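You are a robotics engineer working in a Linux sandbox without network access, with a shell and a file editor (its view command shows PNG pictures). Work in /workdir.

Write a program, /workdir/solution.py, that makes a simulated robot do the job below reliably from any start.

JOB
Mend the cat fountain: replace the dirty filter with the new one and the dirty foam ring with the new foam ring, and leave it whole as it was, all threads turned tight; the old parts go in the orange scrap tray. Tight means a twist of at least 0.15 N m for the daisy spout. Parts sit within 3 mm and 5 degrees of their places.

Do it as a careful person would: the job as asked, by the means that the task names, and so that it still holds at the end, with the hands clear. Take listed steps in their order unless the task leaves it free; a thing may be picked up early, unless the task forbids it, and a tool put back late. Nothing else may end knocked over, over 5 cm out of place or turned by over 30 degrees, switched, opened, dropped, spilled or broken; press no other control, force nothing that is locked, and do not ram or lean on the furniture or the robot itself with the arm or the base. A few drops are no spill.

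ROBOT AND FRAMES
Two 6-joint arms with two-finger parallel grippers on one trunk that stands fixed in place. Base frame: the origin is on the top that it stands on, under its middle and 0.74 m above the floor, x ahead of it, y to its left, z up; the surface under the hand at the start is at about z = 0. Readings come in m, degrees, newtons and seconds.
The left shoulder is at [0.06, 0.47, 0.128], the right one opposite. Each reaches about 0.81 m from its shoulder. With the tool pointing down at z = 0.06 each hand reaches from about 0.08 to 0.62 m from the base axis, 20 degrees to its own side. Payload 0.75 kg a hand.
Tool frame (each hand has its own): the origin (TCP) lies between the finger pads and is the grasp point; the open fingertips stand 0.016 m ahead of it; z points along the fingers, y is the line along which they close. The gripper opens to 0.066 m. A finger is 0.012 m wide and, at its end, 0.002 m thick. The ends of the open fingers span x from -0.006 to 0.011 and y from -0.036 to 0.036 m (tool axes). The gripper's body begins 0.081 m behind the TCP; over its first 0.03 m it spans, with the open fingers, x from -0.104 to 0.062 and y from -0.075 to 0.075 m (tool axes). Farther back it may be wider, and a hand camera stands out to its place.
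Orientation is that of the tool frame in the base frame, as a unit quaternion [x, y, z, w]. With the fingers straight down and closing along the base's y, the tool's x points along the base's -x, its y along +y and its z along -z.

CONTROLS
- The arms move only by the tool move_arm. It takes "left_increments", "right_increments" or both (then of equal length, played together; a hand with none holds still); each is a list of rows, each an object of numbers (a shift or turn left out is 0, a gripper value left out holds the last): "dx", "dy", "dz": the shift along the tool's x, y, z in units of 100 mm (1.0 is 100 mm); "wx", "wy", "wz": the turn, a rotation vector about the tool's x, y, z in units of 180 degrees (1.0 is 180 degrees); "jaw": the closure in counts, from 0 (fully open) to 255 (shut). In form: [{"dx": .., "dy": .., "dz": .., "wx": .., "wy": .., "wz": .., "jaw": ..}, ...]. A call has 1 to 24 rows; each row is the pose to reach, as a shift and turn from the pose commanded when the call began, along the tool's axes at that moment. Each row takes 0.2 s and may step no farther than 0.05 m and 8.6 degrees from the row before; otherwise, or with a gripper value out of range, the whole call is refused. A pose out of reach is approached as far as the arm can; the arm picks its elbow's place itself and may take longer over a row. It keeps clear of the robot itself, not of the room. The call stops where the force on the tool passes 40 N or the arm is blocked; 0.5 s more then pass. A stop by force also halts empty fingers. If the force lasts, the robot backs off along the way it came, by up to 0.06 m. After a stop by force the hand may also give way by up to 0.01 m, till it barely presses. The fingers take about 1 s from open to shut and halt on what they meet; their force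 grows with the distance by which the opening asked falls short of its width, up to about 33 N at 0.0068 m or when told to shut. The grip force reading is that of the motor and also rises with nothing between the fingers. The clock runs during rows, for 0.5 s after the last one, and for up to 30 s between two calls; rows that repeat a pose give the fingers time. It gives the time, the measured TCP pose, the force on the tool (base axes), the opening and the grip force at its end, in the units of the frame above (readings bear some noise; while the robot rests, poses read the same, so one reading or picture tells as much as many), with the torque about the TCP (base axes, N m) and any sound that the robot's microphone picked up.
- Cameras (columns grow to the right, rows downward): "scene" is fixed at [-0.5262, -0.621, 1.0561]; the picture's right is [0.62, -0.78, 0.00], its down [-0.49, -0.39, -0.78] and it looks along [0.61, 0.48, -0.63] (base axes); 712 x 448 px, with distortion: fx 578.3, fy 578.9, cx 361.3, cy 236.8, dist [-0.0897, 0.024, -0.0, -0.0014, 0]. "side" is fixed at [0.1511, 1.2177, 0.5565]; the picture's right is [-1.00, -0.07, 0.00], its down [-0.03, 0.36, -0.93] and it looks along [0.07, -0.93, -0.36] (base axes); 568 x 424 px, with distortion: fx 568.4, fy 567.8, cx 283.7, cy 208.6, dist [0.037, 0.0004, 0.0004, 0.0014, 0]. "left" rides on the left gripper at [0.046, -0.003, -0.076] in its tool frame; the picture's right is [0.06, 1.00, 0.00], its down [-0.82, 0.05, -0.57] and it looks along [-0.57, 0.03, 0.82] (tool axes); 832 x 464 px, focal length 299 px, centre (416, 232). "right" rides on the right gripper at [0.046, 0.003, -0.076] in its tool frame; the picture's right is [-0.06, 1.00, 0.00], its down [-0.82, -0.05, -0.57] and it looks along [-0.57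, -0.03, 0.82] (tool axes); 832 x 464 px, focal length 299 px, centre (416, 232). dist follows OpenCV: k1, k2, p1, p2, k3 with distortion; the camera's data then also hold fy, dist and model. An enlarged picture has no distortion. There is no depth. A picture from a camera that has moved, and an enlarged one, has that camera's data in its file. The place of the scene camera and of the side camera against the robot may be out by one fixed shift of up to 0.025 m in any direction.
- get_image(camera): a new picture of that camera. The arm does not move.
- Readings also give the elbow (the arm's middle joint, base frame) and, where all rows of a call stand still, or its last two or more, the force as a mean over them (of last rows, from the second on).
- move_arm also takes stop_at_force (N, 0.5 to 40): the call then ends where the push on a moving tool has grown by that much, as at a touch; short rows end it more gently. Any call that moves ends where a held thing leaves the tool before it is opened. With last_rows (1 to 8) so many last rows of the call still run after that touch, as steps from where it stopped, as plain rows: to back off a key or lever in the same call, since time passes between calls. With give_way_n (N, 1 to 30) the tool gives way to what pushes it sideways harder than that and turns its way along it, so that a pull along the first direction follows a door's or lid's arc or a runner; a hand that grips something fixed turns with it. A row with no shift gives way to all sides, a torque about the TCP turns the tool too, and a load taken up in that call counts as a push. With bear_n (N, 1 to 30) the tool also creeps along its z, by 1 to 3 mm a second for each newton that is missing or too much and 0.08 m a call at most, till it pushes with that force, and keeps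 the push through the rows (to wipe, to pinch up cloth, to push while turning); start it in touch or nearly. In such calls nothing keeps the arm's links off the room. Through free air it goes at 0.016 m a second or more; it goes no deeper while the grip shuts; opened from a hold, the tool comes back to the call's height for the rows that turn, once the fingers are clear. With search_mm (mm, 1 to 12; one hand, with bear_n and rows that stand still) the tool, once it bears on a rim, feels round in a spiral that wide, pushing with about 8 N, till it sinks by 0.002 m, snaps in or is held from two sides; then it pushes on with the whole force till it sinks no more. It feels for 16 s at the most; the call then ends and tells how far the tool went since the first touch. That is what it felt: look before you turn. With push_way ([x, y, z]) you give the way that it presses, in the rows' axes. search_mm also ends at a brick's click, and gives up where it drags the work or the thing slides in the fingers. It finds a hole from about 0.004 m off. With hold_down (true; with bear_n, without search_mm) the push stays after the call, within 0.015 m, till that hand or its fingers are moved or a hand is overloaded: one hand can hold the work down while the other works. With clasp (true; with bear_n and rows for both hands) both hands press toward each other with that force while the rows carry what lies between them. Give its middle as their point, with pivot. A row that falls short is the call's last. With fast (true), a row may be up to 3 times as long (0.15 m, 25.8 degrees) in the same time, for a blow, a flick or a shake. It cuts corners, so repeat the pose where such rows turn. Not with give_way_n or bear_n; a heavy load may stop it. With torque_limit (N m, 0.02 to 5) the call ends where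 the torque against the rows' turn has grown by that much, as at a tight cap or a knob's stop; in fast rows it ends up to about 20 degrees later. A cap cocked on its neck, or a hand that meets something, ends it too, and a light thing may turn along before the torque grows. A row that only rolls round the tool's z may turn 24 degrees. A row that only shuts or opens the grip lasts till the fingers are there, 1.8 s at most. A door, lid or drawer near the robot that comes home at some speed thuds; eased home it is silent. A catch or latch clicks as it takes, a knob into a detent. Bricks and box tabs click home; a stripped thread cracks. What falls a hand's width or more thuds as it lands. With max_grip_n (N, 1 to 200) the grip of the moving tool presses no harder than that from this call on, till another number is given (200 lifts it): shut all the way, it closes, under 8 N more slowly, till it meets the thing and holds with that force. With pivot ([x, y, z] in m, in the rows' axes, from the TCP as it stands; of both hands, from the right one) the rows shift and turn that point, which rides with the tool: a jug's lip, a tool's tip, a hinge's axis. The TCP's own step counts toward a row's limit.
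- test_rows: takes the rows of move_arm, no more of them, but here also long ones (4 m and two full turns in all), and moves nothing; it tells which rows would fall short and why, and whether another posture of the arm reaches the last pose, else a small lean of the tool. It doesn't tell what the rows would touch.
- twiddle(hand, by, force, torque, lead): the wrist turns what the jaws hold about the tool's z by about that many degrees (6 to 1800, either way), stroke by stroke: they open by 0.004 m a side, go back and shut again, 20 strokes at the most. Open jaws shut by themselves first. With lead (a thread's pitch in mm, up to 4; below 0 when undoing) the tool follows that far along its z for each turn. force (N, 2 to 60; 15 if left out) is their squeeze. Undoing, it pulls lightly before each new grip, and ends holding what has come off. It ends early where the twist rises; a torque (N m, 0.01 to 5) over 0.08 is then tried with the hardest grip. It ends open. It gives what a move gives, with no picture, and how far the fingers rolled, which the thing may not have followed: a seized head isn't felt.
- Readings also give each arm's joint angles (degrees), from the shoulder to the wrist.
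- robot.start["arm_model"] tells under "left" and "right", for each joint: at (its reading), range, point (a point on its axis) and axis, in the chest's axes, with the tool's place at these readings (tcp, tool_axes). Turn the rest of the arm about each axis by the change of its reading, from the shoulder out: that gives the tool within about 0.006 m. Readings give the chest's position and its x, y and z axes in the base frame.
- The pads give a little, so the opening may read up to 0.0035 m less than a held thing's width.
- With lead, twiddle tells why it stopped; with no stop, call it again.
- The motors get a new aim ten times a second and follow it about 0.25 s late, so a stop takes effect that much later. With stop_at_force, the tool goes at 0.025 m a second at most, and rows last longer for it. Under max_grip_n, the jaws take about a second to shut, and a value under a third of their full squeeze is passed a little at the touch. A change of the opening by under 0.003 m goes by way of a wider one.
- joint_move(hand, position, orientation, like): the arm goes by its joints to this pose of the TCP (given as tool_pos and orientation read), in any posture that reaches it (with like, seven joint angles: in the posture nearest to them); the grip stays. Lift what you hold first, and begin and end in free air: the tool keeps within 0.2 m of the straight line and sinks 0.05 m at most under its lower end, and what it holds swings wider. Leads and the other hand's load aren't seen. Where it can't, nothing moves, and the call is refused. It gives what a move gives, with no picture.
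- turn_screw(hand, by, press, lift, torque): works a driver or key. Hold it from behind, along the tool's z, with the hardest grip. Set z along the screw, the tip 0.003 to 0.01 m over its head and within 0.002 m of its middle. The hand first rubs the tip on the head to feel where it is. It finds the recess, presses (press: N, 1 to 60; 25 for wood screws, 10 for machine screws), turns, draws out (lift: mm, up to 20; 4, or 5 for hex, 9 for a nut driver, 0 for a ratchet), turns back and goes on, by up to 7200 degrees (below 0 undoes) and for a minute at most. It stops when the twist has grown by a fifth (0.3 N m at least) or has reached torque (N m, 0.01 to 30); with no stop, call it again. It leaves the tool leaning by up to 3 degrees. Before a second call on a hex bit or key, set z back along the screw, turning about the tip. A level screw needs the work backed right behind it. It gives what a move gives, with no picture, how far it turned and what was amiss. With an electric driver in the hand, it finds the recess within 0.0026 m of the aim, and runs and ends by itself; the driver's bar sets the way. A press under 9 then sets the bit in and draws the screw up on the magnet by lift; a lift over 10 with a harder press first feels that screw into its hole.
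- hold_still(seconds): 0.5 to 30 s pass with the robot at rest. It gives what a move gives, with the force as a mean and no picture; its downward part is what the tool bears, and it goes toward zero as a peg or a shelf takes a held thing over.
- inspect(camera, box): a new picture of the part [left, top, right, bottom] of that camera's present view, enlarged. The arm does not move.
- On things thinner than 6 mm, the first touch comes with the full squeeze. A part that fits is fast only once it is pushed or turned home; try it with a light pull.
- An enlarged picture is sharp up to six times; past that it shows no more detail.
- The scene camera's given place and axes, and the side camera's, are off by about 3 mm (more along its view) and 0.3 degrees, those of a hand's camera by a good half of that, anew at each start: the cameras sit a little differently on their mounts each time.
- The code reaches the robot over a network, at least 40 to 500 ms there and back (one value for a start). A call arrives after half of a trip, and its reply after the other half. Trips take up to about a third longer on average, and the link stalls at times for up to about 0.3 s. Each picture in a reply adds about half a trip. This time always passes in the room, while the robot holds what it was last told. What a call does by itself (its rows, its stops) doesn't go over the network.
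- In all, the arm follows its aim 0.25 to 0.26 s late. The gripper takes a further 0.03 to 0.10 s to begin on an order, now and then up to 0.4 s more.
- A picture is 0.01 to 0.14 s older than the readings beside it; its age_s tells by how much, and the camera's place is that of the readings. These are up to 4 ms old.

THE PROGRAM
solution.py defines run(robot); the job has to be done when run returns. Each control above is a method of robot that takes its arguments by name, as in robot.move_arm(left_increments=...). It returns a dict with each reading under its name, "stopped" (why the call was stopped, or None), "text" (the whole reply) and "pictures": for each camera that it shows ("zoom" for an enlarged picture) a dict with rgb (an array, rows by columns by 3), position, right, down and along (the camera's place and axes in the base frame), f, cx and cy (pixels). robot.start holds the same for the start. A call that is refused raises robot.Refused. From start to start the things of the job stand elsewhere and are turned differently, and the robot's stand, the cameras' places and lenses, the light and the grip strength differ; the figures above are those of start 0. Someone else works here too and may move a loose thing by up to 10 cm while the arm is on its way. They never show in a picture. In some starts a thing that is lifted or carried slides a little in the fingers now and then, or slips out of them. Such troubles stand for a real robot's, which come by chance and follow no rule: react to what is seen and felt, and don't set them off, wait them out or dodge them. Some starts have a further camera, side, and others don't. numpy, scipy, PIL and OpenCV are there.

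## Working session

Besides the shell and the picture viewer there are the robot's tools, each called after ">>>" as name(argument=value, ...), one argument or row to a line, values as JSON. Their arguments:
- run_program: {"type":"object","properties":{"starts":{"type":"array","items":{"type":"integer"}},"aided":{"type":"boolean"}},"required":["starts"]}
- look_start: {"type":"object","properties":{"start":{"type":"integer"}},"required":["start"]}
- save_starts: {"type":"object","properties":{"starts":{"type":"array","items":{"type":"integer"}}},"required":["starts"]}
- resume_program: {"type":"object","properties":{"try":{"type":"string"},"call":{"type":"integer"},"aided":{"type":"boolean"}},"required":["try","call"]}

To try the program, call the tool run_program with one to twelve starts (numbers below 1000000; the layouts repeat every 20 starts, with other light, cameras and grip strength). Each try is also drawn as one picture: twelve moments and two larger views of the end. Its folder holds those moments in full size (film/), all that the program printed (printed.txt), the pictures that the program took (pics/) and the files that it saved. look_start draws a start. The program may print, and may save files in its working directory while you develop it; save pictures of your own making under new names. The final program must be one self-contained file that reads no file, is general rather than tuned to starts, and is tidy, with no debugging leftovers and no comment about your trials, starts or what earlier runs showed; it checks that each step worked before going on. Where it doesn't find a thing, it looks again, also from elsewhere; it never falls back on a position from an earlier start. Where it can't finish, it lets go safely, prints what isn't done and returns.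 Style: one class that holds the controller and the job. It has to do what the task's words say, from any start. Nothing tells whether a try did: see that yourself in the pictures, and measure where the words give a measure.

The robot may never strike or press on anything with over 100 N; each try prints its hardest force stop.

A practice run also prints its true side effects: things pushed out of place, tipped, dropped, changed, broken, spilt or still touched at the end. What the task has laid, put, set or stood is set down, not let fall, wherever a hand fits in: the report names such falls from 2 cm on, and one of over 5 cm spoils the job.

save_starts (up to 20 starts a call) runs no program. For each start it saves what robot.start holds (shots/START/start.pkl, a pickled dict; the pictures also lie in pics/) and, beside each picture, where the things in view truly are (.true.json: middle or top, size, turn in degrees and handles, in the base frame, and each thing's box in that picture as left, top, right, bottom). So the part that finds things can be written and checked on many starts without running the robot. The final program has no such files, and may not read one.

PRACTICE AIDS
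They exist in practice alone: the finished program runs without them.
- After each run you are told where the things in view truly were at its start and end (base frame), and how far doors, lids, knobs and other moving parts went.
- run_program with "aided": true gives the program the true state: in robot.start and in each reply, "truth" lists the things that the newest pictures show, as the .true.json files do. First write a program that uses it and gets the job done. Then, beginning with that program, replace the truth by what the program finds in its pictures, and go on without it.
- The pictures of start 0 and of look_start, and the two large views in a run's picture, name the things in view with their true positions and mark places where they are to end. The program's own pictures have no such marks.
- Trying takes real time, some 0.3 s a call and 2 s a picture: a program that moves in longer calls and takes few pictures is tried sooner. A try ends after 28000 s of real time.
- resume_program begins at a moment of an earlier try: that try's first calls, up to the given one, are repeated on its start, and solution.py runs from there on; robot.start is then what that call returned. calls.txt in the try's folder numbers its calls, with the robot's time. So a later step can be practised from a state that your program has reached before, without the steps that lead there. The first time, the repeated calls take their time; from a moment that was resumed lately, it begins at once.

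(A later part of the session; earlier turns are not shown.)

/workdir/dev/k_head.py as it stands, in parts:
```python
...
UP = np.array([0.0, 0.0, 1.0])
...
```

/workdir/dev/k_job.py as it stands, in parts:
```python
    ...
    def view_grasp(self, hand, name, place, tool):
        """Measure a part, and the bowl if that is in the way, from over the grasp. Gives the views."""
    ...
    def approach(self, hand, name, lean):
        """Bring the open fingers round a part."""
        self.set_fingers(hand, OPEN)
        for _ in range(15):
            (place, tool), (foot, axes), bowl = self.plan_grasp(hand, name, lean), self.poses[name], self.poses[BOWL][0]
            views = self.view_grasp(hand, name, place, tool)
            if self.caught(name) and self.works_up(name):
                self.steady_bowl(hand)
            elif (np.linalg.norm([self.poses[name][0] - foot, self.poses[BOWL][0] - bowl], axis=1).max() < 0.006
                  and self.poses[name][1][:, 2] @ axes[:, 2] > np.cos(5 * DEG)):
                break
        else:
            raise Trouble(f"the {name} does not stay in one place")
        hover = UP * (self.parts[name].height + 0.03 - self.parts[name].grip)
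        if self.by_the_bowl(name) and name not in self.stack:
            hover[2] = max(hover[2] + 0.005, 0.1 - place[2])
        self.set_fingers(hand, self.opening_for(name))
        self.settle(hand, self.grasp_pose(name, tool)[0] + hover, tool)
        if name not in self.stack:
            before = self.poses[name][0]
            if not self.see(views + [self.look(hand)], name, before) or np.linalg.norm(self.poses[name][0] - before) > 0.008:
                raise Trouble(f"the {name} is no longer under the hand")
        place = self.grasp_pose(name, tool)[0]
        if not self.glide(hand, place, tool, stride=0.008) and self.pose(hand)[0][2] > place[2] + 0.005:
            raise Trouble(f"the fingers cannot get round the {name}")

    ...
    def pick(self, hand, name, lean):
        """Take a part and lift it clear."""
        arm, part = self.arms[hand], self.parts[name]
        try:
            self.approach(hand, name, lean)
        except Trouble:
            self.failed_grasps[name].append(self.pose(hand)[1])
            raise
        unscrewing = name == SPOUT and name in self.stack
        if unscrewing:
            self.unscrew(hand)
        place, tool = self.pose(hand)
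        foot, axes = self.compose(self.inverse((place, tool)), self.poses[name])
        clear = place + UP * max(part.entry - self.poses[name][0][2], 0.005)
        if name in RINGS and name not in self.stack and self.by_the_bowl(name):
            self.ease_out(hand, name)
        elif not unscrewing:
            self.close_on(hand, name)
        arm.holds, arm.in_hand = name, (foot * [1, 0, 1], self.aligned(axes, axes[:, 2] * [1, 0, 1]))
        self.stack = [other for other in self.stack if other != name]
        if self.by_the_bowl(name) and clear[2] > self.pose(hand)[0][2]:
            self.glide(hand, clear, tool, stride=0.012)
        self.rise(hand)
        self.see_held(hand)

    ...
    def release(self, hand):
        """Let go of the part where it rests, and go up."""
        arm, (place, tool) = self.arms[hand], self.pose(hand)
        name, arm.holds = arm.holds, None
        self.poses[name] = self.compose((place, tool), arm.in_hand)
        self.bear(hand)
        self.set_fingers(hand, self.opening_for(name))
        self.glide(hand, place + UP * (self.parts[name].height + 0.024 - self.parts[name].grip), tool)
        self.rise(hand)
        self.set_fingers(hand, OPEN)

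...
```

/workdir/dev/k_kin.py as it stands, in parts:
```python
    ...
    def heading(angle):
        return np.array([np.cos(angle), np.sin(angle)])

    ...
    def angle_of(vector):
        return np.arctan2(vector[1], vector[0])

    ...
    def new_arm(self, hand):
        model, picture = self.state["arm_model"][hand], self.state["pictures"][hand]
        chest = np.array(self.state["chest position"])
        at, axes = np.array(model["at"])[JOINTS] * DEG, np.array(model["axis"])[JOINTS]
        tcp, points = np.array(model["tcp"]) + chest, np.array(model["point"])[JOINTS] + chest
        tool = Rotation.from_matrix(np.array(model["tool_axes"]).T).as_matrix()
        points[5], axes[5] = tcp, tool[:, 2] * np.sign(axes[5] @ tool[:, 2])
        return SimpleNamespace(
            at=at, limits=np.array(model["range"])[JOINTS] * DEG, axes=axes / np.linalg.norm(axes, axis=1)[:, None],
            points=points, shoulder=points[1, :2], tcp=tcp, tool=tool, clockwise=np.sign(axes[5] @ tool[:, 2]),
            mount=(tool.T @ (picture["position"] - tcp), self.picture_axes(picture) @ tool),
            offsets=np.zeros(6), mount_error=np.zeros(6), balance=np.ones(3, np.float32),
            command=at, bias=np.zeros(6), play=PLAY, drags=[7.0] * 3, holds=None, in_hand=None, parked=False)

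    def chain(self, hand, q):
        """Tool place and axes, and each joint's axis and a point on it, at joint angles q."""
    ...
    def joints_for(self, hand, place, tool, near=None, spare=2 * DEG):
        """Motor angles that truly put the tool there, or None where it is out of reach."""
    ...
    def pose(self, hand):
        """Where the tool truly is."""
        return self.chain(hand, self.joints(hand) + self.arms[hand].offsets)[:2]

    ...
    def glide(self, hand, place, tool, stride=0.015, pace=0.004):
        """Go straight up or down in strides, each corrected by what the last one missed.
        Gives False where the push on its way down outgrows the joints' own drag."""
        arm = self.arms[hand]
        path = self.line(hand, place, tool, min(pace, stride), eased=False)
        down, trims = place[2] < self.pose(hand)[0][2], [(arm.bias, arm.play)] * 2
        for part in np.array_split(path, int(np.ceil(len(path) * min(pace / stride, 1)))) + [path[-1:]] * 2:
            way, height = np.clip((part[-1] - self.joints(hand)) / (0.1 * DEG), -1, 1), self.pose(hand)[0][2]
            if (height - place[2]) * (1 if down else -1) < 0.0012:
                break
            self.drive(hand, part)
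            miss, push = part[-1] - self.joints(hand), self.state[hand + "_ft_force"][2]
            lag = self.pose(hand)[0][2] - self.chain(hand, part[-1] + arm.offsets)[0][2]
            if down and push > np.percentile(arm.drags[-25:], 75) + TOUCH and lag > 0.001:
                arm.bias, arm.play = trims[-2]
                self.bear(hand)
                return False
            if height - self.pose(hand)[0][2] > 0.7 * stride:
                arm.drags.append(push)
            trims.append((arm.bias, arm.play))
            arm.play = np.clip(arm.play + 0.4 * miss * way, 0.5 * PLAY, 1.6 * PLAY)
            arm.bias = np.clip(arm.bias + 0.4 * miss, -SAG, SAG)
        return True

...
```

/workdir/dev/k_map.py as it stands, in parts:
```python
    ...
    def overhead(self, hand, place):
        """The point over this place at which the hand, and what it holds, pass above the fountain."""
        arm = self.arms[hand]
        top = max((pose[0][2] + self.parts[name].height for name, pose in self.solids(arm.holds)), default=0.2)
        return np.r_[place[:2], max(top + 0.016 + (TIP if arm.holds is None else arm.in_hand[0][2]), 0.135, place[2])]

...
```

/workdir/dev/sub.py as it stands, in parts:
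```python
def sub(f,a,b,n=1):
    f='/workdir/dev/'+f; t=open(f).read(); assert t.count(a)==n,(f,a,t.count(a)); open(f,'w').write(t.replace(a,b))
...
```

```bash
cd /workdir/dev; sed -n 420,560p k_job.py; cat k_end.py
```

```text
        if not self.in_tray(name):
            raise Trouble(f"the {name} is not in the tray")

    def slip_on(self, hand):
        """Lower the held part over the riser as far as it goes by itself, feeling round for the way in."""
        name, part = self.arms[hand].holds, self.parts[self.arms[hand].holds]
        rest = THREAD_START if name == SPOUT else part.seat
        yaw = self.plan_setting(hand, self.poses[BOWL][0] + UP * rest)
        self.travel(hand, *self.carrying_pose(hand, self.poses[BOWL][0], yaw))
        if name == SPOUT:
            yaw += WRIST_END + self.wrist(hand)
            self.roll(hand, -WRIST_END - self.wrist(hand))
        for _ in range(2 if name == SPOUT else 6):
            self.move(hand, *self.carrying_pose(hand, self.poses[BOWL][0] + UP * (part.entry + 0.015), yaw), step=0.008)
            view = self.see_held(hand)
            if name != DISH and not self.see([view], BOWL, None, 0.12):
                raise Trouble("the fountain is not where it was")
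            shift = view.tool[:2, :2] @ FEELING[self.misses[name] % len(FEELING)]
            if self.lower(hand, self.poses[BOWL][0] + np.r_[shift, rest], yaw, part.entry + 0.012) < 0.004:
                return
            self.misses[name] += 1
            self.glide(hand, *self.carrying_pose(hand, self.poses[BOWL][0] + UP * (part.entry + 0.005), yaw))
        raise Trouble(f"the {name} does not go on")

    def seated(self, view, name, slack=0.004):
        """Whether the view shows the top part of the stack in its place."""
        if not self.see([view], BOWL, None, 0.08):
            return False
        seat, axes = self.poses[BOWL][0] + UP * self.parts[name].seat, self.aligned(self.poses[name][1], UP)
        if name == DISH:
            found = self.find_dashes(view, seat)
        else:
            spread = [0.001, 0.001, 0.003, (1 if name == SPOUT else 3) * DEG]
            found = self.best_fit([view], name, [((seat + UP * rise, axes), spread) for rise in (0, 0.006, 0.012)], 0.003)
        return (found is not None and np.linalg.norm(found.pose[0] - seat) < slack
                and self.lean_of(found.pose) < (1.2 if name == DISH else 5) * DEG)

    def mount(self, name):
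        """Put a part on the riser."""
        if name == DISH and not self.see([self.look(self.main)], BOWL, None):
            self.search(BOWL)
        hand = self.fetch(name, self.poses[BOWL][0])
        self.slip_on(hand)
        self.stack.append(name)
        if name == SPOUT:
            self.arms[hand].holds = None
            self.screw(hand)
            self.rise(hand)
        else:
            self.release(hand)
        self.put_bowl(self.poses[BOWL][0])
        if not (self.seated(self.look(hand), name) or any(self.seated(view, name) for view in self.circle(self.poses[BOWL][0]))):
            raise Trouble(f"the {name} does not sit in its place")

    def gather(self):
        """Find the new parts, so that the hands keep clear of them."""
        for name in (NEW_FOAM, NEW_FILTER):
            if name not in self.poses:
                self.search(name)

    def take_out(self, name):
        if self.by_the_bowl(name):
            self.set_aside(name)

    def recover(self, hand, name):
        """Find a part that has left this hand: back on the riser, or else wherever it lies."""
        under_hand = self.poses[name] = (self.pose(hand)[0] * [1, 1, 0], self.aligned(self.poses[name][1], UP))
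        self.set_fingers(hand, OPEN)
        if self.by_the_bowl(name):
            self.stack.append(name)
            self.put_bowl(self.poses[BOWL][0])
            if self.seated(self.look(hand), name, 0.014):
                return
            self.stack.pop()
            self.poses[name] = under_hand
        self.search(name)

    def free_hands(self):
        """Set down what is still held, look for what was lost, and raise the open hands."""
        for hand, arm in self.arms.items():
            name = arm.holds
            if name and self.grips(hand, name):
                self.set_down(hand, self.choose_spot(name, [hand]))
            elif not arm.parked:
                arm.holds = None
                self.set_fingers(hand, min(OPEN, self.gap(hand) + 0.012))
                self.rise(hand)
                if name:
                    self.recover(hand, name)

    def attempt(self, step, *arguments):
        for tries in range(1, TRIES + 1):
            try:
                if tries > 1:
                    self.free_hands()
                if tries > 1 and self.room is not None:
                    self.search(BOWL)
                return step(*arguments)
            except Trouble as trouble:
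                if tries == TRIES:
                    raise
                print(f"Trying again: {trouble}.")

    def plan(self):
        self.survey()
        self.choose_spot(OLD_FILTER, HANDS)
        self.choose_spot(DISH, [self.main])

    def steps(self):
        steps = [("look over the table", self.plan)]
        steps += [(f"take off the {name}", self.take_out, name) for name in (SPOUT, DISH, CAGE)]
        steps += [("find the new parts", self.gather)]
        steps += [(f"scrap the {name}", self.scrap, name) for name in (OLD_FILTER, OLD_FOAM)]
        steps += [("clear the bowl", self.take_out, NEW_FILTER)]
        return steps + [(f"put on the {name}", self.mount, name) for name in (NEW_FOAM, NEW_FILTER, CAGE, DISH, SPOUT)]

    def withdraw(self):
        """Let go of everything safely and take both hands away."""
        for action, *arguments in [(self.free_hands,)] + [(self.park, hand) for hand in HANDS]:
            try:
                action(*arguments)
            except Trouble as trouble:
                print(f"While withdrawing: {trouble}.")

    def mend(self):
        steps = self.steps()
        for done, (_, step, *arguments) in enumerate(steps):
            try:
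                self.attempt(step, *arguments)
            except Trouble as trouble:
                print(f"Giving up: {trouble}. Not done: {', '.join(what for what, *_ in steps[done:])}.")
                break
        else:
            print("The fountain is mended and the old parts are in the tray.")
        self.withdraw()


def run(robot):
    FountainJob(robot).mend()
```

```bash
cd /workdir/dev; cat k_map.py
```

```text
    # ---------------------------------------------------------------- the table and what stands on it

    def look_round(self, hand, radius=0.22, sides=(-20, 15, 48, 78), pitch=0.0):
        """Pictures from above everything, from the hand's own side to the middle of the table."""
        shoulder = self.arms[hand].shoulder
        for side in sides:
            yaw = -np.sign(shoulder[1]) * side * DEG
            place = np.r_[shoulder + (radius + 0.001 * abs(side)) * self.heading(yaw), 0.3]
            self.swing(hand, place, self.downward(yaw, (pitch - 0.25 * abs(side)) * DEG))
            yield self.snapshot(hand)

    def look_all_over(self):
        """Views of the whole table, as far as the hands reach."""
        for radius, pitch in ((0.2, 30), (0.24, 0)):
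            for hand in self.by_nearness(self.poses[BOWL][0]):
                self.use(hand)
                self.rise(hand)
                yield from self.look_round(hand, radius, (90, 55, 20, -20), pitch)

    def find_fountain(self, views):
        """The fountain's rough place. The pictures taken are added to views."""
        for radius, sides in ((0.22, (78, 48, 15, -20)), (0.3, (-5, 30, 62, 90)), (0.16, (100, 70, 40, 10))):
            fresh = []
            for hand in HANDS:
                self.use(hand)
                fresh += self.look_round(hand, radius, sides)
            views += fresh
            sightings = list(filter(None, (self.find_dashes(view, UP * self.parts[DISH].seat) for view in fresh)))
            if sightings:
                return max(sightings, key=lambda seen: len(seen.pixels)).middle
        raise Trouble("the fountain is nowhere to be seen")

    def survey(self):
        """Find the fountain, calibrate both arms on it, then map the table."""
        for hand in HANDS[::-1]:
            self.park(hand)
        for _ in range(3):
            views, dishes = [], {}
            centre = self.find_fountain(views)
            for hand in self.by_nearness(centre)[::-1]:
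                self.use(hand)
                dishes[hand] = self.calibrate(hand, centre, views)
            if all(dish is not None for dish in dishes.values()):
                break
        else:
            raise Trouble("the arms cannot be calibrated")
        self.put_bowl(self.reconcile(dishes))
        self.main = self.by_nearness(self.poses[BOWL][0])[0]
        views = [self.place_view(view) for view in views]
        self.see_tray(views)
        self.map_room(views)
        for name in (NEW_FILTER, NEW_FOAM):
            self.spot_in_any(views, name)

    def map_points(self):
        return MAP_CORNER + np.moveaxis(np.indices(MAP_SHAPE), 0, -1) * MAP_CELL

    def bare_table(self, view, wood):
        """Mask of the pixels that show bare wood."""
        tint, size = self.chroma(view.image), np.linalg.norm(wood)
        along, across = tint @ wood / size ** 2, np.abs(tint @ (wood[::-1] * [1, -1])) / size
        bare = (along > 0.4) & (along < 2.4) & (across < 0.05 + 0.15 * along * size) & (view.image[..., 0] > 45)
        return cv2.morphologyEx(bare.astype(np.float32), cv2.MORPH_OPEN, np.ones((3, 3))) * view.clear

    def map_room(self, views):
        """Space is free where bare wood was seen through it, and above such space. Keeps the distance to the rest."""
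        points, votes = self.map_points(), np.zeros(MAP_SHAPE)
        for hand in HANDS:
            own = [view for view in views if view.hand == hand]
            wood = np.median(np.vstack([self.chroma(view.rgb[:150:8, ::8] * self.arms[hand].balance).reshape(-1, 2)
                                        for view in own if view.place[2] > 0.33]), 0)
            for view in map(self.prepare, own):
                rays = points - view.place
                steep = -rays[..., 2] > 0.35 * np.linalg.norm(rays, axis=-1)
                votes += self.sample(self.bare_table(view, wood), self.project(view, points)) * steep
        free = np.maximum.accumulate(votes > [0.9] + np.zeros(MAP_SHAPE) + 0.9 * (points[..., 2] > 0), axis=2)
        free |= np.linalg.norm((points - self.poses[BOWL][0])[..., :2], axis=-1) < 0.115
        if self.tray is not None:
            free |= (np.abs((points - self.tray[0]) @ self.tray[1])[..., :2] < TRAY_HALF + 0.025).all(-1)
        free[..., -2:] |= (np.linalg.norm(points[..., :2], axis=-1) > 0.06)[..., -2:]
        self.room = distance_transform_edt(free, sampling=MAP_CELL)

    def room_at(self, points):
        """How far points are from the things that are known only from the map."""
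        cells = np.moveaxis((np.asarray(points) - MAP_CORNER) / MAP_CELL, -1, 0)
        return map_coordinates(self.room, cells.reshape(3, -1), order=1, mode="nearest").reshape(cells.shape[1:]) - 0.005

    def see_tray(self, views):
        """Find the orange tray in the views; keeps its place and turn. Gives whether it was found."""
        cell, orange = 0.004, None
        middle, reach = (np.array([0.25, 0.0]), 0.6) if self.tray is None else (self.tray[0], 0.3)
        for view in map(self.prepare, views):
            colours, points = self.flatten(view, view.image, middle, reach, TRAY_RIM * 0.7, cell)
            weight = self.sample(view.clear, self.project(view, points))
            weight *= ((view.place[2] / np.linalg.norm(points - view.place, axis=2)) ** 4) * (self.in_front(view, points))
            red = self.chroma(colours)[..., 0] > 0.5
            orange = np.dstack([weight * red, weight]) + (0 if orange is None else orange)
        if orange is None:
            return False
        proof = ((2 * orange[..., 0] - orange[..., 1]) / (orange[..., 1] + 0.01)).astype(np.float32)
        steps = np.stack(np.meshgrid(*[np.arange(-32, 33) * cell] * 2, indexing="ij"), -1)
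        best = (0.22, None)
        for yaw in np.arange(0, 180, 4) * DEG:
            outside = (np.abs(steps @ self.turn(UP * yaw)[:2, :2]) - TRAY_HALF).max(2)
            shape = np.where(outside < 0.02, np.clip(-outside / cell, -1, 1), 0) * (outside > -0.025)
            shape = (shape / np.abs(shape).sum()).astype(np.float32)
            votes = 2 * cv2.filter2D(proof, -1, shape) - cv2.filter2D(np.abs(proof), -1, np.abs(shape))
            votes *= cv2.filter2D(np.maximum(proof, 0), -1, np.maximum(shape, 0)) > 0.14
            if self.tray is not None and abs(self.heading(yaw) @ self.tray[1][:2, 0]) > np.cos(5 * DEG):
                votes *= 1 + 0.1 * np.exp(-0.5 * (np.linalg.norm((points - middle)[..., :2], axis=2) / 0.008) ** 2)
            if votes.max() > best[0]:
                place = points[np.unravel_index(votes.argmax(), votes.shape)]
                best = (votes.max(), (np.r_[place[:2], TRAY_FLOOR], self.turn(UP * yaw)))
        self.tray = best[1] or self.tray
        return best[1] is not None

    def in_front(self, view, points):
        """Which of these points of the table are not hidden by the fountain or by what the hand holds."""
        arm, seen = self.arms[view.hand], np.ones(points.shape[:-1], bool)
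        for name, (place, _) in self.solids():
            part, place = self.parts[name], view.tcp + view.tool @ arm.in_hand[0] if name == arm.holds else place
            for z in (place[2], place[2] + part.height * 0.7):
                crossing = view.place + (points - view.place) * np.clip((z - view.place[2]) / (points[..., 2:] - view.place[2]), 0, 1)
                seen &= np.linalg.norm((crossing - place)[..., :2], axis=-1) > part.radius + 0.003
        return seen

    def spot_in_any(self, views, name):
        """Note where a loose part lies, if the views agree on a place. Gives whether they do."""
        fits = list(filter(None, (self.spot_part([view], name, view.place, 0.35, flat=True) for view in map(self.prepare, views[::2]))))
        places = np.array([fit.pose[0] for fit in fits]).reshape(-1, 3)
        near = np.linalg.norm(places[:, None] - places, axis=2) < 0.012
        weights = np.array([fit.support ** 3 * fit.count for fit in fits])
        if fits and near[(near @ weights).argmax()].sum() >= 2:
            self.poses[name] = fits[(near[(near @ weights).argmax()] * weights).argmax()].pose
        return name in self.poses

    # ---------------------------------------------------------------- planning

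    def hand_points(self, opening):
        """Points all over the fingers and the body of the hand, in tool axes."""
        points = []
        for z in np.arange(TIP, -0.076, -0.004):
            low, high, thick = (np.interp(-z, -FINGER[:, 0], FINGER[:, k]) for k in (1, 2, 3))
            points += [(x, side * (opening / 2 + y), z) for side in (-1, 1) for x in np.linspace(low, high, 4)
                       for y in (0, thick / 2, thick)]
        for low, high in HAND_BOXES:
            points += list(np.stack(np.meshgrid(*np.linspace(low, high, 6).T), -1).reshape(-1, 3))
        return np.array(points)

    def tray_distance(self, points):
        """How far points are from the tray's walls."""
        local = (points - self.tray[0]) @ self.tray[1]
        across = np.abs((np.abs(local[..., :2]) - TRAY_HALF + 0.004).max(-1)) - 0.004
        return np.hypot(np.maximum(across, 0), np.maximum(points[..., 2] - TRAY_RIM, 0)) + np.minimum(across, 0)

    def crowding(self, name, points, place, tool):
        """The cost of bringing the hand down to this pose round a part: it grows as other things come near."""
        points = place + points @ tool.T
        points = np.vstack([points, points[::3] + UP * 0.015, points[::3] + UP * 0.03])
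        gaps = [self.distance(other, pose, points).min() for other, pose in self.solids(name, *self.stack * (name in self.stack))]
        gaps += [points[points[:, 2] > 0.01, 2].min()]
        if self.tray is not None:
            gaps.append(self.tray_distance(points).min())
        unknown = self.room_at(points[points[:, 2] > 0.06]).min()
        return (np.maximum(0, 1 - np.array(gaps) / 0.012) ** 2).sum() * 8 + max(0, 1 - unknown / 0.04) ** 2 * 3

    def reaches(self, hand, place, tool):
        """Whether the hand gets to this pose from above and, with a little to spare, keeps clear of the robot itself."""
        arm = self.arms[hand]
        to_body = min(-place[:2], arm.shoulder - place[:2], key=np.linalg.norm)
        near = np.linalg.norm(to_body) < 0.23
        place = place + near * np.r_[0.008 * self.heading(self.angle_of(to_body)), -0.005]
        above, down = (self.joints_for(hand, at, tool) for at in (self.overhead(hand, place), place))
        if above is None or down is None:
            return False
        path = [*np.linspace(arm.command, above, 9)[1:], down]
        return not near or "fall short" not in self.call("test_rows", **self.rows(hand, path))["text"]

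    def easiest(self, hand, name, opening, choices):
        """Of the (place, tool, cost) choices, the reachable one that leaves the hand most room."""
        points, best = self.hand_points(opening), (np.inf, None)
        wrist = -WRIST_END * self.arms[hand].clockwise * (name == SPOUT and name not in self.stack)
        costs = [cost + self.crowding(name, points, place, tool) for place, tool, cost in choices]
        for i in np.argsort(costs):
            place, tool, _ = choices[i]
            if costs[i] >= best[0]:
                break
            q = self.joints_for(hand, place, tool, spare=6 * DEG)
            cost = np.inf if q is None else costs[i] + 0.3 * ((q[5] - wrist) / np.pi) ** 2
            if cost < best[0] and self.reaches(hand, place, tool):
                best = (cost, i)
        if best[1] is None:
            raise Trouble(f"the {hand} hand cannot reach for the {name}")
        return choices[best[1]][:2]

    def overhead(self, hand, place):
        """The point over this place at which the hand, and what it holds, pass above the fountain."""
        arm = self.arms[hand]
        top = max((pose[0][2] + self.parts[name].height for name, pose in self.solids(arm.holds)), default=0.2)
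        return np.r_[place[:2], max(top + 0.016 + (TIP if arm.holds is None else arm.in_hand[0][2]), 0.135, place[2])]

    def lean_for(self, hand, place):
        """The least outward lean of the tool with which the hand reaches this place; None if none does."""
        for lean in (0, -10, -20):
            tool = self.downward(self.bearing(hand, place), lean * DEG)
            if self.joints_for(hand, np.r_[place[:2], 0.14], tool, spare=12 * DEG) is not None:
                return lean * DEG
        return None

    def choose_spot(self, name, hands):
        """A clear spot on the table for a part, that these hands reach. It is kept free of other parts from now on."""
        radius, purpose = self.parts[name].radius, name if len(hands) == 1 else "handing over"
        points = self.map_points()[..., 0, :].reshape(-1, 3)
        points = points[(np.abs(points[:, 0] - 0.25) < 0.175) & (np.abs(points[:, 1]) < 0.555)]
        taken = [(pose[0], self.parts[other].radius + 0.01 * (other == BOWL)) for other, pose in self.solids(name)]
        taken += [spot for other, spot in self.spots.items() if other != purpose]
        gaps = np.min([self.room_at(points)] + [np.linalg.norm((points - place)[:, :2], axis=1) - size for place, size in taken], 0)
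        if self.tray is not None:
            gaps = np.minimum(gaps, (np.abs((points - self.tray[0]) @ self.tray[1])[:, :2] - TRAY_HALF).max(1))
        reaches = np.array([np.linalg.norm(points[:, :2] - self.arms[hand].shoulder, axis=1) for hand in hands])
        merit = np.minimum(gaps - radius, 0.04) + 2 * np.minimum(gaps - radius - 0.012, 0)
        merit += 0.5 * np.minimum(self.room_at(points + UP * 0.12) - 0.12, 0) - 0.03 * np.linalg.norm(points - self.poses[BOWL][0], axis=1)
        merit -= (0.25 * np.maximum(reaches - 0.52, 0) + 0.5 * np.maximum(0.24 - reaches, 0)).sum(0)
        leaning = len(hands) > 1
        for i in np.argsort(-merit):
            if gaps[i] > radius and reaches[:, i].max() < (0.66 if leaning else 0.53):
                if all(self.lean_for(hand, points[i]) is not None for hand in hands):
                    self.spots[purpose] = (points[i], radius)
                    return points[i]
        raise Trouble(f"the table has no room for the {name}")

    def route(self, hand, place, tool):
        """Motor angles for a level move, straight or in an arc, whichever keeps farther from things."""
        arm, points, routes = self.arms[hand], self.hand_points(self.gap(hand))[::7], []
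        if arm.holds:
            points = np.vstack([points, arm.in_hand[0] + self.parts[arm.holds].points[::7] @ arm.in_hand[1].T])
        for path in (self.line(hand, place, tool, 0.03), self.sweep(hand, place, tool, 0.03)):
            poses = [self.chain(hand, q + arm.offsets)[:2] for q in path]
            room = np.array([min(self.room_at(at + points @ axes.T).min(), np.linalg.norm(at[:2] - arm.shoulder) - 0.15)
                             for at, axes in poses])
            routes.append((np.mean(np.maximum(0, 0.06 - room) ** 2), len(routes), path))
        return min(routes)[2]

    def rise(self, hand):
        """Go straight up to where the hand passes above the fountain."""
        place, tool = self.pose(hand)
        clear = self.overhead(hand, place)
        while clear[2] > place[2] + 0.004 and self.joints_for(hand, clear, tool, self.joints(hand), spare=0) is None:
            clear[2] -= 0.004
        if clear[2] > place[2] + 0.004:
            self.move(hand, clear, tool, step=0.02)

    def travel(self, hand, place, tool, within=None):
        """Go over everything to the point above a place; within asks for that precision there."""
        self.use(hand)
        self.rise(hand)
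        place = self.overhead(hand, place)
        path = self.route(hand, place, tool)
        if within:
            self.settle(hand, place, tool, within, path)
        else:
            self.drive(hand, path)

    def park(self, hand):
        """Draw the hand up and back to its own side."""
        arm = self.arms[hand]
        if BOWL in self.poses:
            self.rise(hand)
        place, bearing = self.pose(hand)[0], self.bearing(hand, self.pose(hand)[0])
        if np.linalg.norm(place[:2] - arm.shoulder) > 0.36 and self.room is None:
            self.move(hand, np.r_[arm.shoulder + 0.3 * self.heading(bearing), max(place[2], 0.25)], self.downward(bearing), step=0.04)
        self.swing(hand, np.r_[arm.shoulder + [0.22, 0], 0.28], self.downward(0))
        arm.parked = True

    def use(self, hand):
        """Get the other hand out of this one's way."""
        for other, arm in self.arms.items():
            if other != hand and not arm.parked:
                self.park(other)
        self.arms[hand].parked = False

    def put_bowl(self, centre):
        """Note the bowl's place, and with it that of all that sits on its riser."""
        self.poses[BOWL] = (np.r_[centre[:2], 0], np.eye(3))
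        for name in self.stack:
            axes = self.aligned(self.poses[name][1], UP) if name in self.poses else np.eye(3)
            self.poses[name] = (np.r_[centre[:2], self.parts[name].seat], axes)
```

```bash
cd /workdir/dev; cat k_cal.py; cat dbg.py; cat x13.py; cat mkx.sh
```

```text
    # ---------------------------------------------------------------- cameras

    @staticmethod
    def picture_axes(picture):
        return Rotation.from_matrix(np.array([picture["right"], picture["down"], picture["along"]])).as_matrix()

    def camera_pose(self, hand, q, offsets, mount_error):
        place, tool = self.chain(hand, q + offsets)[:2]
        seat, axes = self.arms[hand].mount
        return place + tool @ (seat + mount_error[:3]), axes @ self.turn(mount_error[3:]) @ tool.T

    def snapshot(self, hand):
        """A picture from the hand's camera, with the camera's true pose."""
        picture = self.call("get_image", camera=hand)["pictures"][hand]
        seat, axes = self.arms[hand].mount
        tool = self.picture_axes(picture).T @ axes
        q = self.solve(hand, picture["position"] - tool @ seat, tool, self.joints(hand))
        return self.place_view(SimpleNamespace(
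            hand=hand, q=self.joints(hand) if q is None else q, rgb=picture["rgb"], f=picture["f"],
            centre=np.array([picture["cx"], picture["cy"]]) - 0.5, gap=self.gap(hand)))

    def look(self, hand):
        """A view from the hand at rest, ready to be measured in."""
        arm = self.arms[hand]
        self.call("hold_still", seconds=0.5)
        view = self.prepare(self.snapshot(hand))
        if arm.holds:
            self.poses[arm.holds] = self.compose((view.tcp, view.tool), arm.in_hand)
        return view

    def place_view(self, view):
        arm = self.arms[view.hand]
        view.place, view.axes = self.camera_pose(view.hand, view.q, arm.offsets, arm.mount_error)
        view.tcp, view.tool = self.chain(view.hand, view.q + arm.offsets)[:2]
        return view

    @staticmethod
    def project(view, points):
        local = (points - view.place) @ view.axes.T
        return local[..., :2] / np.maximum(local[..., 2:], 1e-3) * view.f + view.centre

    @staticmethod
    def on_level(view, pixels, z):
        """Where the rays through these pixels meet the level z (far away for those that never do)."""
        pixels = np.asarray(pixels, float)
        rays = np.concatenate([(pixels - view.centre) / view.f, np.ones(pixels.shape[:-1] + (1,))], -1) @ view.axes
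        return view.place + rays * (z - view.place[2]) / np.minimum(rays[..., 2:], -1e-3)

    # ---------------------------------------------------------------- calibration on the dish's ring of dashes

    @staticmethod
    def dark_spots(rgb):
        """Middles and areas of the small dark spots that lie wholly on white."""
        grey = cv2.cvtColor(rgb, cv2.COLOR_RGB2GRAY).astype(np.float32)
        ground = cv2.morphologyEx(grey, cv2.MORPH_CLOSE, np.ones((29, 29)))
        count, labels, stats, _ = cv2.connectedComponentsWithStats(((grey < 0.6 * ground) & (ground > 90)).astype(np.uint8))
        darkest = rgb.min(2)
        spots = []
        for i in range(1, count):
            x, y, w, h, area = stats[i]
            if not 5 < area < 1200 or min(x, y) < 4 or x + w + 4 > grey.shape[1] or y + h + 4 > grey.shape[0]:
                continue
            box = np.s_[y - 4:y + h + 4, x - 4:x + w + 4]
            near, mid, far = (cv2.dilate((labels[box] == i).astype(np.uint8), np.ones((n, n))) > 0 for n in (3, 4, 6))
            white = np.median(grey[box][far & ~near])
            weight = np.clip(white - grey[box], 0, None) * near
            if np.percentile(darkest[box][far & ~mid], 5) < 0.62 * white or not weight.any():
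                continue
            rows, columns = np.mgrid[box]
            spots.append([(weight * columns).sum() / weight.sum(), (weight * rows).sum() / weight.sum(), area])
        return np.array(spots).reshape(-1, 3)

    def dash_points(self, foot, angles):
        return foot + np.c_[DASH_R * self.heading(angles).T, np.full(len(angles), DASH_Z)]

    def find_dashes(self, view, foot):
        """The dish in a view, by its dashes, if it is about level with this foot; it is sought there first. Else None."""
        spots, level = self.dark_spots(view.rgb), foot[2]
        points, right, down = (self.on_level(view, spots[:, :2] + step, level + DASH_Z) for step in ((0, 0), (1, 0), (0, 1)))
        sizes = spots[:, 2] * np.abs(np.cross(right - points, down - points)[:, 2]) / DASH_AREA
        likely = (np.linalg.norm(points - view.place, axis=1) < 0.75) & (sizes > 0.35) & (sizes < 1.8)
        pixels, points, sizes = spots[likely, :2], points[likely, :2], sizes[likely]
        on_ring = np.abs(np.linalg.norm(points - foot[:2], axis=1) - DASH_R) < 0.011
        matches = [self.match_dashes(view, pixels, on_ring & (np.abs(sizes - 1) < leeway), foot, 5) for leeway in (0.3, 0.15, 0.8)]
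        if len(points) >= 9 and max(len(match.pixels) if match else 0 for match in matches) < max(9, 0.8 * on_ring.sum()):
            centres = (points[:, None] + DASH_R * self.heading(np.arange(48) * np.pi / 24).T).reshape(-1, 2)
            radii = np.linalg.norm(points - centres[:, None], axis=2)
            votes = np.maximum(0, 1 - np.abs(radii - DASH_R) / 0.012).sum(1) - 0.5 * (radii < DASH_R - 0.025).sum(1)
            for _ in range(4):
                best = votes.argmax()
                matches.append(self.match_dashes(view, pixels, np.abs(radii[best] - DASH_R) < 0.02, np.r_[centres[best], level], 9))
                if matches[-1]:
                    break
                votes[np.linalg.norm(centres - centres[best], axis=1) < 0.01] = -np.inf
        return max(filter(None, matches), key=lambda match: len(match.pixels), default=None)

    def match_dashes(self, view, spots, chosen, foot, fewest):
        """Number the chosen spots by freeing the camera's pose until they lie evenly on the ring; then take in the rest."""
        pixels, tolerance = spots[chosen], 0.35 + 0.03 / (view.place[2] - foot[2])
        if len(pixels) < fewest:
            return None

        def shifted(x):
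            return SimpleNamespace(place=view.place + x[:3], axes=view.axes @ self.turn([x[3], x[4], 0]), f=view.f, centre=view.centre)

        def spokes(x):
            return (self.on_level(shifted(x), pixels, foot[2] + DASH_Z) - foot)[:, :2]

        def misses(x, angles):
            return self.project(shifted(x), self.dash_points(foot, x[5] + angles)) - pixels

        x = least_squares(lambda y: np.r_[(np.linalg.norm(spokes(y), axis=1) - DASH_R) / 0.0005, y[2] / 0.01, y[3:] / (4 * DEG)],
                          np.zeros(5), loss="soft_l1", x_scale=0.01, max_nfev=30).x
        x = np.r_[x, np.angle(np.exp(2j * np.pi * self.angle_of(spokes(x).T) / DASH_STEP).sum()) / (2 * np.pi) * DASH_STEP]
        for stage in range(4):
            angles = np.round((self.angle_of(spokes(x).T) - x[5]) / DASH_STEP) * DASH_STEP
            if stage > 1:
                if np.mean(np.abs(misses(x, angles)).max(1) < tolerance) < 0.6:
                    return None
                pixels = spots
                angles = np.round((self.angle_of(spokes(x).T) - x[5]) / DASH_STEP) * DASH_STEP
                near = np.abs(misses(x, angles)).max(1) < 5 * tolerance
                pixels, angles = spots[near], angles[near]
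            x = least_squares(lambda y: np.r_[misses(y, angles).ravel(), y[3:5]], x, loss="cauchy", f_scale=0.5, x_scale=0.01,
                              max_nfev=20).x
        good = np.abs(misses(x, angles)).max(1) < tolerance
        if good.sum() < fewest or abs(x[2]) > 0.05 or np.abs(x[3:5]).max() > 12 * DEG:
            return None
        axes = view.axes.T @ shifted(x).axes
        middle = self.on_level(view, self.project(shifted(x), foot + UP * DASH_Z), foot[2] + DASH_Z)[:2]
        return SimpleNamespace(view=view, pixels=pixels[good], angles=x[5] + angles[good], middle=middle,
                               pose=(view.place + axes @ (foot - shifted(x).place), axes))

    def fit_arm(self, hand, sightings):
        """Set the joint offsets and the camera mount that explain all sightings.
        Gives the misfit and the dish's place and turn as this arm sees them."""
        arm, seat = self.arms[hand], self.parts[DISH].seat
        spread = np.r_[np.full(6, 2.5 * DEG), np.full(3, 0.002), np.full(3, 0.25 * DEG)]
        phase = sightings[0].angles[0]
        spokes = [seen.angles - seen.angles[0] + np.round((seen.angles[0] - phase) / DASH_STEP) * DASH_STEP for seen in sightings]

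        def misfit(x):
            out = [x[:12] / spread]
            for seen, angles in zip(sightings, spokes):
                place, axes = self.camera_pose(hand, seen.view.q, x[:6], x[6:12])
                view = SimpleNamespace(place=place, axes=axes, f=seen.view.f, centre=seen.view.centre)
                error = self.project(view, self.dash_points(np.r_[x[12:14], seat], x[14] + angles)) - seen.pixels
                out += [(error - error.mean(0)).ravel() / 0.15, error.mean(0) / 0.25]
            return np.concatenate(out)

        fit = least_squares(misfit, np.r_[arm.offsets, arm.mount_error, sightings[-1].middle, phase], x_scale=0.01, method="lm")
        arm.offsets, arm.mount_error = fit.x[:6], fit.x[6:12]
        return np.sqrt(np.mean(fit.fun ** 2)), fit.x[12:]

    def viewpoint(self, hand, target, side, back, z, pitch=0.0, roll=0.0):
        """A tool pose, back from target and turned by side from the arm's own line; None if it is not safe to take."""
        yaw = self.bearing(hand, target) + side
        place, tool = np.r_[target[:2] - back * self.heading(yaw), z], self.downward(yaw, pitch, roll)
        if np.linalg.norm(place[:2]) < 0.19 or np.linalg.norm(place[:2] - self.arms[hand].shoulder) < 0.15 or place[0] < 0.02:
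            return None
        return None if self.joints_for(hand, place, tool, spare=5 * DEG) is None else (place, tool)

    def calibrate(self, hand, centre, views):
        """Look at the dish from many sides and fit the arm's errors to what is seen.
        Gives the dish's place and turn, or None."""
        sightings, misfit, dish = [], np.inf, None
        for side, back, z, pitch, roll in CALIBRATION_VIEWS:
            poses = (self.viewpoint(hand, centre, way * side * share * DEG, back + more, z - 0.02 * (share < 1 and z > 0.2),
                                    (pitch * share - 120 * max(more - 0.06, 0)) * DEG, roll * DEG)
                     for way in (1, -1) for more in np.arange(0, 0.28, 0.03) for share in (1, 0.7, 0.45) if share > 0.9 - 6 * more)
            pose = next(filter(None, poses), None)
            if pose is None:
                continue
            self.swing(hand, *pose, step=0.03)
            self.call("hold_still", seconds=0.5)
            views.append(self.snapshot(hand))
            seen = self.find_dashes(views[-1], np.r_[centre, self.parts[DISH].seat])
            if seen and len(seen.pixels) > 8:
                sightings.append(seen)
                misfit, dish = self.fit_arm(hand, sightings)
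                centre = dish[:2]
        if len(sightings) < 4 or misfit > 2.5:
            self.arms[hand].offsets, self.arms[hand].mount_error = np.zeros(6), np.zeros(6)
            return None
        self.balance_on_dish(hand, sightings)
        return dish

    def balance_on_dish(self, hand, sightings):
        """Take the camera's colour cast from the white dish."""
        colours = []
        for seen in sightings:
            dashes = seen.pixels
            colours.append(self.sample(seen.view.rgb.astype(np.float32), dashes + 0.18 * (dashes.mean(0) - dashes)))
        colours = np.vstack(colours)
        white = np.median(colours[colours.sum(1) <= np.median(colours.sum(1))], 0)
        self.arms[hand].balance = (white[1] / white).astype(np.float32)

    def reconcile(self, dishes):
        """Neither arm can see its own first joint's error. Turn both until they agree on the dish; gives its place."""
        def seen(hand, turn):
            shoulder = self.arms[hand].shoulder
            return np.r_[shoulder + self.turn(UP * turn)[:2, :2] @ (dishes[hand][:2] - shoulder), dishes[hand][2] + turn]

        def misfit(turns):
            apart = seen("left", turns[0]) - seen("right", turns[1])
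            apart[2] = (apart[2] + DASH_STEP / 2) % DASH_STEP - DASH_STEP / 2
            return np.r_[apart / [0.001, 0.001, 0.2 * DEG], turns / (1.5 * DEG)]

        fit = least_squares(misfit, np.zeros(2))
        turns = fit.x if fit.cost < 60 else np.zeros(2)
        for hand, turn in zip(HANDS, turns):
            self.arms[hand].offsets[0] += turn * self.arms[hand].axes[0, 2]
        return np.mean([seen(hand, turn)[:2] for hand, turn in zip(HANDS, turns)], 0)

import pickle, sys, glob, os, copy
import numpy as np, cv2
from types import SimpleNamespace
np.set_printoptions(precision=4,suppress=True,linewidth=200)
LOG=None
def log(*a):
    global LOG
    if LOG is None: LOG=open('dbg.txt','a',buffering=1)
    print(*a,file=LOG)
def make(Base):
    class Dbg(Base):
        def __init__(s,robot,resume=None):
            s.truths={}; s.views=[]
            if resume:
                d=pickle.load(open(resume,'rb')); Base.__init__(s,SimpleNamespace(start=pickle.load(open('/workdir/shots/0/start.pkl','rb')))); s.__dict__.update(d); s.robot=robot; s.views=[]; s.parts={n:s.new_part(**f) for n,f in Base.__init__.__globals__['PARTS'].items()}
                if 'left_tool_pos' in robot.start: s.state=robot.start
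            else:
                s.ncall=0; Base.__init__(s,robot)
            s.take(robot.start)
        def take(s,r):
            for t in r.get('truth') or []: s.truths[t['name']+('' if 'centre' in t else ' top')]=t
        def call(s,control,**kw):
            r=Base.call(s,control,**kw); s.ncall+=1; s.take(r)
            h=kw.get('hand') or ('left' if 'left_increments' in kw else 'right' if 'right_increments' in kw else None)
            ex={k:v for k,v in r.items() if k not in('text','pictures','truth','time_s','taken') and not k.startswith(('left_','right_','chest','left joints','right joints')) and v is not None}
            short={k:(len(v) if k.endswith('increments') else v) for k,v in kw.items()}
            if h and control!='test_rows':
                p,R=s.pose(h); tilt=np.degrees(R[:2,2])
                log(f'#{s.ncall} t={r["time_s"]:.0f}',control,short,'p',np.round(p*1e3,1),'tilt',tilt.round(1),'yaw %.0f'%np.degrees(s.yaw(h)),'F',r[h+'_ft_force'],'Mz',r[h+'_moment'][2],'gap %.1f'%(r[h+'_finger_gap']*1e3),r[h+'_gripper_force'],ex or '')
            elif control=='hold_still' and getattr(s,'loose',None) and s.truths and kw['seconds']>1:
                r2=s.robot.get_image(camera=s.loose[0]); s.ncall+=1; s.take(r2); b=s.truths['cat fountain']; t=s.truths[s.loose[1]]; p,R=s.pose(s.loose[0])
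                log('  % bowl',b['centre'],b.get('tilt'),b.get('yaw'),'ring',t['centre'],t.get('tilt'),'in',(R.T@(t['centre']-p)*1e3).round(),'z %.1f gap %.1f'%(p[2]*1e3,s.gap(s.loose[0])*1e3),r[s.loose[0]+'_ft_force'][2])
            elif control not in('get_image','test_rows'): log(f'#{s.ncall}',control,short,ex or '')
            return r
        def send(s,h,commands,**o):
            q0=s.joints(h); r=Base.send(s,h,commands,**o); a=s.arms[h]
            pickle.dump((s.ncall,h,q0,a.command,s.joints(h),a.bias,a.play,s.state[h+'_ft_force'],s.state[h+'_moment'],len(commands),a.holds,r),open('dyn.pkl','ab')); return r
        def snapshot(s,hand):
            v=Base.snapshot(s,hand); v.n=s.ncall; v.truth=copy.deepcopy(s.truths); s.keep(v); log(f'#{s.ncall} look',hand); return v
        def fit_arm(s,h,S):
            r=Base.fit_arm(s,h,S); log('   fit',h,len(S),len(S[-1].pixels),'%.2f'%r[0],r[1]); return r
        def keep(s,v):
            os.makedirs('v',exist_ok=True); d=dict(v.__dict__); d.pop('rgb'); pickle.dump(d,open(f'v/{v.n:03d}.pkl','wb')); cv2.imwrite(f'v/{v.n:03d}.png',v.rgb[:,:,::-1],[cv2.IMWRITE_PNG_COMPRESSION,1])
        def checkpoint(s,tag=''):
            d={k:v for k,v in s.__dict__.items() if k not in('robot','views','parts')}; d['state']={k:v for k,v in s.state.items() if k!='pictures'}; d['room']=None if s.room is None else s.room.astype(np.float32)
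            pickle.dump(d,open(f'ck{s.ncall}.pkl','wb')); log('CHECKPOINT',s.ncall,tag)
        def tell(s,*names):
            for n in names:
                t=s.truths.get(n); log('   truth',n,t and {k:t[k] for k in('centre','size','yaw','tilt','foot_top_z') if k in t})
        def zoom(s,cam,point,r,tag):
            from lib0 import project
            p=s.call('get_image',camera=cam)['pictures'][cam]; u=project(p,np.array(point,float))[0]; k=p['f']*r/np.linalg.norm(point-p['position'])
            H,W=p['rgb'].shape[:2]; box=[int(max(0,u[0]-k*W/H)),int(max(0,u[1]-k)),int(min(W,u[0]+k*W/H)),int(min(H,u[1]+k))]
            z=s.call('inspect',camera=cam,box=box)['pictures']['zoom']; cv2.imwrite(f'z_{tag}.png',z['rgb'][:,:,::-1]); return z
        TN={'bowl':'cat fountain','cage':'filter cage'}
        def true(s,n):
            t=s.truths.get(s.TN.get(n,n)); return None if t is None else np.r_[t['centre'][:2],t['foot_top_z'][0]]
        def cmp(s,n,tag=''):
            t=s.true(n); T=s.truths.get(s.TN.get(n,n),{})
            if n in s.poses: log('  ~',tag,n,(s.poses[n][0]*1e3).round(1),'lean %.1f'%np.degrees(s.lean_of(s.poses[n])),'err',None if t is None else ((s.poses[n][0]-t)*1e3).round(1),'true tilt',T.get('tilt'),'yaw',T.get('yaw'))
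        def best_fit(s,views,name,guesses,reach):
            f=Base.best_fit(s,views,name,guesses,reach)
            if f or len(guesses)<5: log('  fit',name,len(views),len(guesses),f and ('sup %.2f n %d like %.2f'%(f.support,f.count,f.likeness),(f.pose[0]*1e3).round(1).tolist(),'%.1f'%np.degrees(s.lean_of(f.pose))))
            return f
        def find_dashes(s,v,level):
            f=Base.find_dashes(s,v,level)
            if s.main: log('  dashes',f and (len(f.pixels),(f.pose[0]*1e3).round(1).tolist(),'%.1f'%np.degrees(s.lean_of(f.pose))))
            return f
        def see(s,views,name,*a):
            r=Base.see(s,views,name,*a); s.cmp(name,'see %s'%r); return r
        def see_held(s,h):
            v=Base.see_held(s,h); a=s.arms[h]; s.cmp(a.holds,'held'); log('  in_hand',(a.in_hand[0]*1e3).round(1),np.degrees(a.in_hand[1][:2,2]).round(1)); return v
        def see_tray(s,views):
            r=Base.see_tray(s,views); t=s.truths.get('orange scrap tray',{}); log('  ~ tray',r,s.tray and (s.tray[0],round(np.degrees(s.angle_of(s.tray[1][:,0])))),t.get('centre'),t.get('yaw')); return r
        def glide(s,h,place,tool,**k):
            r=Base.glide(s,h,place,tool,**k); log('  glide',r,((s.pose(h)[0]-place)*1e3).round(1)); return r
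        def lower(s,*a):
            r=Base.lower(s,*a); log('  LOWER %.1f'%(r*1e3)); return r
        def easiest(s,hand,name,opening,choices):
            p,R=Base.easiest(s,hand,name,opening,choices); log('  easiest',hand,name,(p*1e3).round(),'yaw %.0f'%np.degrees(s.angle_of(R[:,1])-np.pi/2),'z',R[:,2].round(2),'crowd %.2f'%s.crowding(name,s.hand_points(opening),p,R)); return p,R
        def ease_out(s,h,n):
            s.loose=(h,n); log('@ LOOSE',n,f'#{s.ncall}')
            try: Base.ease_out(s,h,n)
            finally: s.loose=None
        def pull(s,h):
            r=Base.pull(s,h); log('  % pull',r); return r
        def seated(s,v,n,*a):
            r=Base.seated(s,v,n,*a); log('  SEATED' if r else '@ NOT SEATED',n); return r
        def look(s,h):
            v=Base.look(s,h)
            if getattr(s,'loose',None) and s.truths:
                b=s.truths['cat fountain']; r=s.truths[s.loose[1]]; d=np.array(r['centre'])-b['centre']
                log('  % bowl',b['centre'],b.get('tilt'),b.get('yaw'),'ring',r['centre'],r.get('tilt'),r.get('yaw'),'r %.0f'%(np.hypot(*d[:2])*1e3),'tcp',(s.pose(h)[0]*1e3).round(1),'gap %.1f'%(s.gap(h)*1e3))
            return v
        def free_hands(s):
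            import traceback; log('@ RETRY'); Base.free_hands(s)
    for n in('approach','pick','set_down','slip_on','recover','steady_bowl','search','screw','unscrew','tighten','release','find_tray'):
        def w(s,*a,_n=n,_f=getattr(Base,n),**k):
            log('>',_n,*[x for x in a if isinstance(x,str)],f't={s.state["time_s"]:.0f}')
            try: return _f(s,*a,**k)
            except Exception as e:
                if not getattr(e,'told',0): log('@ TROUBLE in',_n,f'#{s.ncall}',repr(e)); e.told=1
                raise
        setattr(Dbg,n,w)
    return Dbg
def run(robot):
    import time, traceback
    resume=open('/workdir/dev/resume.txt').read().split() if robot.start['time_s']>1 else None
    s=Dbg(robot,resume and resume[0]); first=getattr(s,'next_step',0); last=int(resume[1]) if resume and len(resume)>1 else 99
    for i,(what,step,*args) in enumerate(s.steps()):
        if i<first or i>last: continue
        log('@ STEP',i,what,f'#{s.ncall} t={s.state["time_s"]:.0f} cpu={time.process_time():.0f} {time.strftime("%H:%M")}')
        try: s.attempt(step,*args)
        except Exception as e:
            log('@ FAILED',traceback.format_exc()); print('failed',what,repr(e)); return
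        s.next_step=i+1; s.checkpoint(what)
    s.withdraw()
    log('@ DONE',s.state['time_s'],time.process_time())
    for n in ('cat fountain','daisy spout','drinking dish','filter cage','new filter','new foam ring','dirty filter','dirty foam ring'): s.tell(n)
#!/bin/bash
# build an experiment: core parts + debugging wrapper + script
cd /workdir/dev
cat k_head.py k_kin.py k_cal.py $(ls k_see.py k_map.py k_job.py 2>/dev/null) > core.py
{ cat core.py; echo; echo "import sys; sys.path.insert(0,'/workdir/dev'); import dbg; from dbg import log; Dbg=dbg.make(FountainJob)"; cat $1; } > ../solution.py
```

```bash
cd /workdir/dev; cat sub.py lg.sh ov.sh; cat > p1.py <<'E'
from sub import sub
sub('k_map.py','''        place = place + near * np.r_[0.008 * self.heading(self.angle_of(to_body)), -0.005]
        above, down = (self.joints_for(hand, at, tool) for at in (self.overhead(hand, place), place))
        if above is None or down is None:
            return False
        path = [*np.linspace(arm.command, above, 9)[1:], down]
''','''        closer = place + near * np.r_[0.008 * self.heading(self.angle_of(to_body)), -0.005]
        stops = [self.joints_for(hand, at, tool) for foot in (closer, place) for at in (self.overhead(hand, foot), foot)]
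        if any(q is None for q in stops):
            return False
        path = [*np.linspace(arm.command, stops[0], 9)[1:], stops[1]]
''')
sub('k_kin.py','drags=[7.0] * 3, holds=None, in_hand=None, parked=False)','drags=[7.0] * 3, strain=0.0,\n            grasp=tool, holds=None, in_hand=None, parked=False)')
sub('k_kin.py','''            lag = self.pose(hand)[0][2] - self.chain(hand, part[-1] + arm.offsets)[0][2]
''','''            arm.strain = max(arm.strain, -push)
            lag = self.pose(hand)[0][2] - self.chain(hand, part[-1] + arm.offsets)[0][2]
''')
sub('k_job.py','''        place, tool = self.pose(hand)
        self.glide(hand, place + UP * 0.007, tool, stride=0.007)
        return -self.state[hand + "_ft_force"][2]
''','''        arm, (place, tool) = self.arms[hand], self.pose(hand)
        arm.strain = 0.0
        self.glide(hand, place + UP * 0.007, tool, stride=0.007)
        return arm.strain
''')
sub('k_job.py','''            views = self.view_grasp(hand, name, place, tool)
''','''            self.arms[hand].grasp = tool
            views = self.view_grasp(hand, name, place, tool)
''')
sub('k_job.py','self.failed_grasps[name].append(self.pose(hand)[1])','self.failed_grasps[name].append(arm.grasp)')
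E
python p1.py; ls /workdir; ls /workdir/runs 2>/dev/null | tail -30
```

```text
def sub(f,a,b,n=1):
    f='/workdir/dev/'+f; t=open(f).read(); assert t.count(a)==n,(f,a,t.count(a)); open(f,'w').write(t.replace(a,b))
def between(f,a,b,new):
    f='/workdir/dev/'+f; t=open(f).read(); i=t.index(a); j=t.index(b,i) if b else len(t); open(f,'w').write(t[:i]+new+t[j:])
#!/bin/bash
# compact view of a debug log
cat /workdir/runs/$1*/dbg.txt | grep -v hold_still | sed -e "s/move_arm {'\(.\)[a-z]*_increments': /mv \1/" -e "s/'centre': //" -e "s/'foot_top_z': //" | cut -c1-${2:-160}
#!/bin/bash
# overview of a batch: troubles only
for d in /workdir/runs/$1_start*; do echo "== $(basename $d) $(grep '^@ STEP' $d/dbg.txt | tail -1 | cut -c1-80) $(grep -c . $d/calls.txt)"; grep -E '^@ (TROUBLE|DONE)' $d/dbg.txt | cut -c1-${2:-150}; done
dev
my
pics
runs
shots
solution.py
start0
030_start148
030_start155
030_start157
031_start148
032_start148
033_start200
033_start202
033_start208
033_start209
033_start213
033_start214
033_start215
033_start216
033_start217
033_start228
033_start237
033_start257
034_start0
035_start200
035_start201
035_start205
035_start208
035_start212
035_start213
035_start219
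035_start228
035_start233
035_start237
035_start248
035_start257
```

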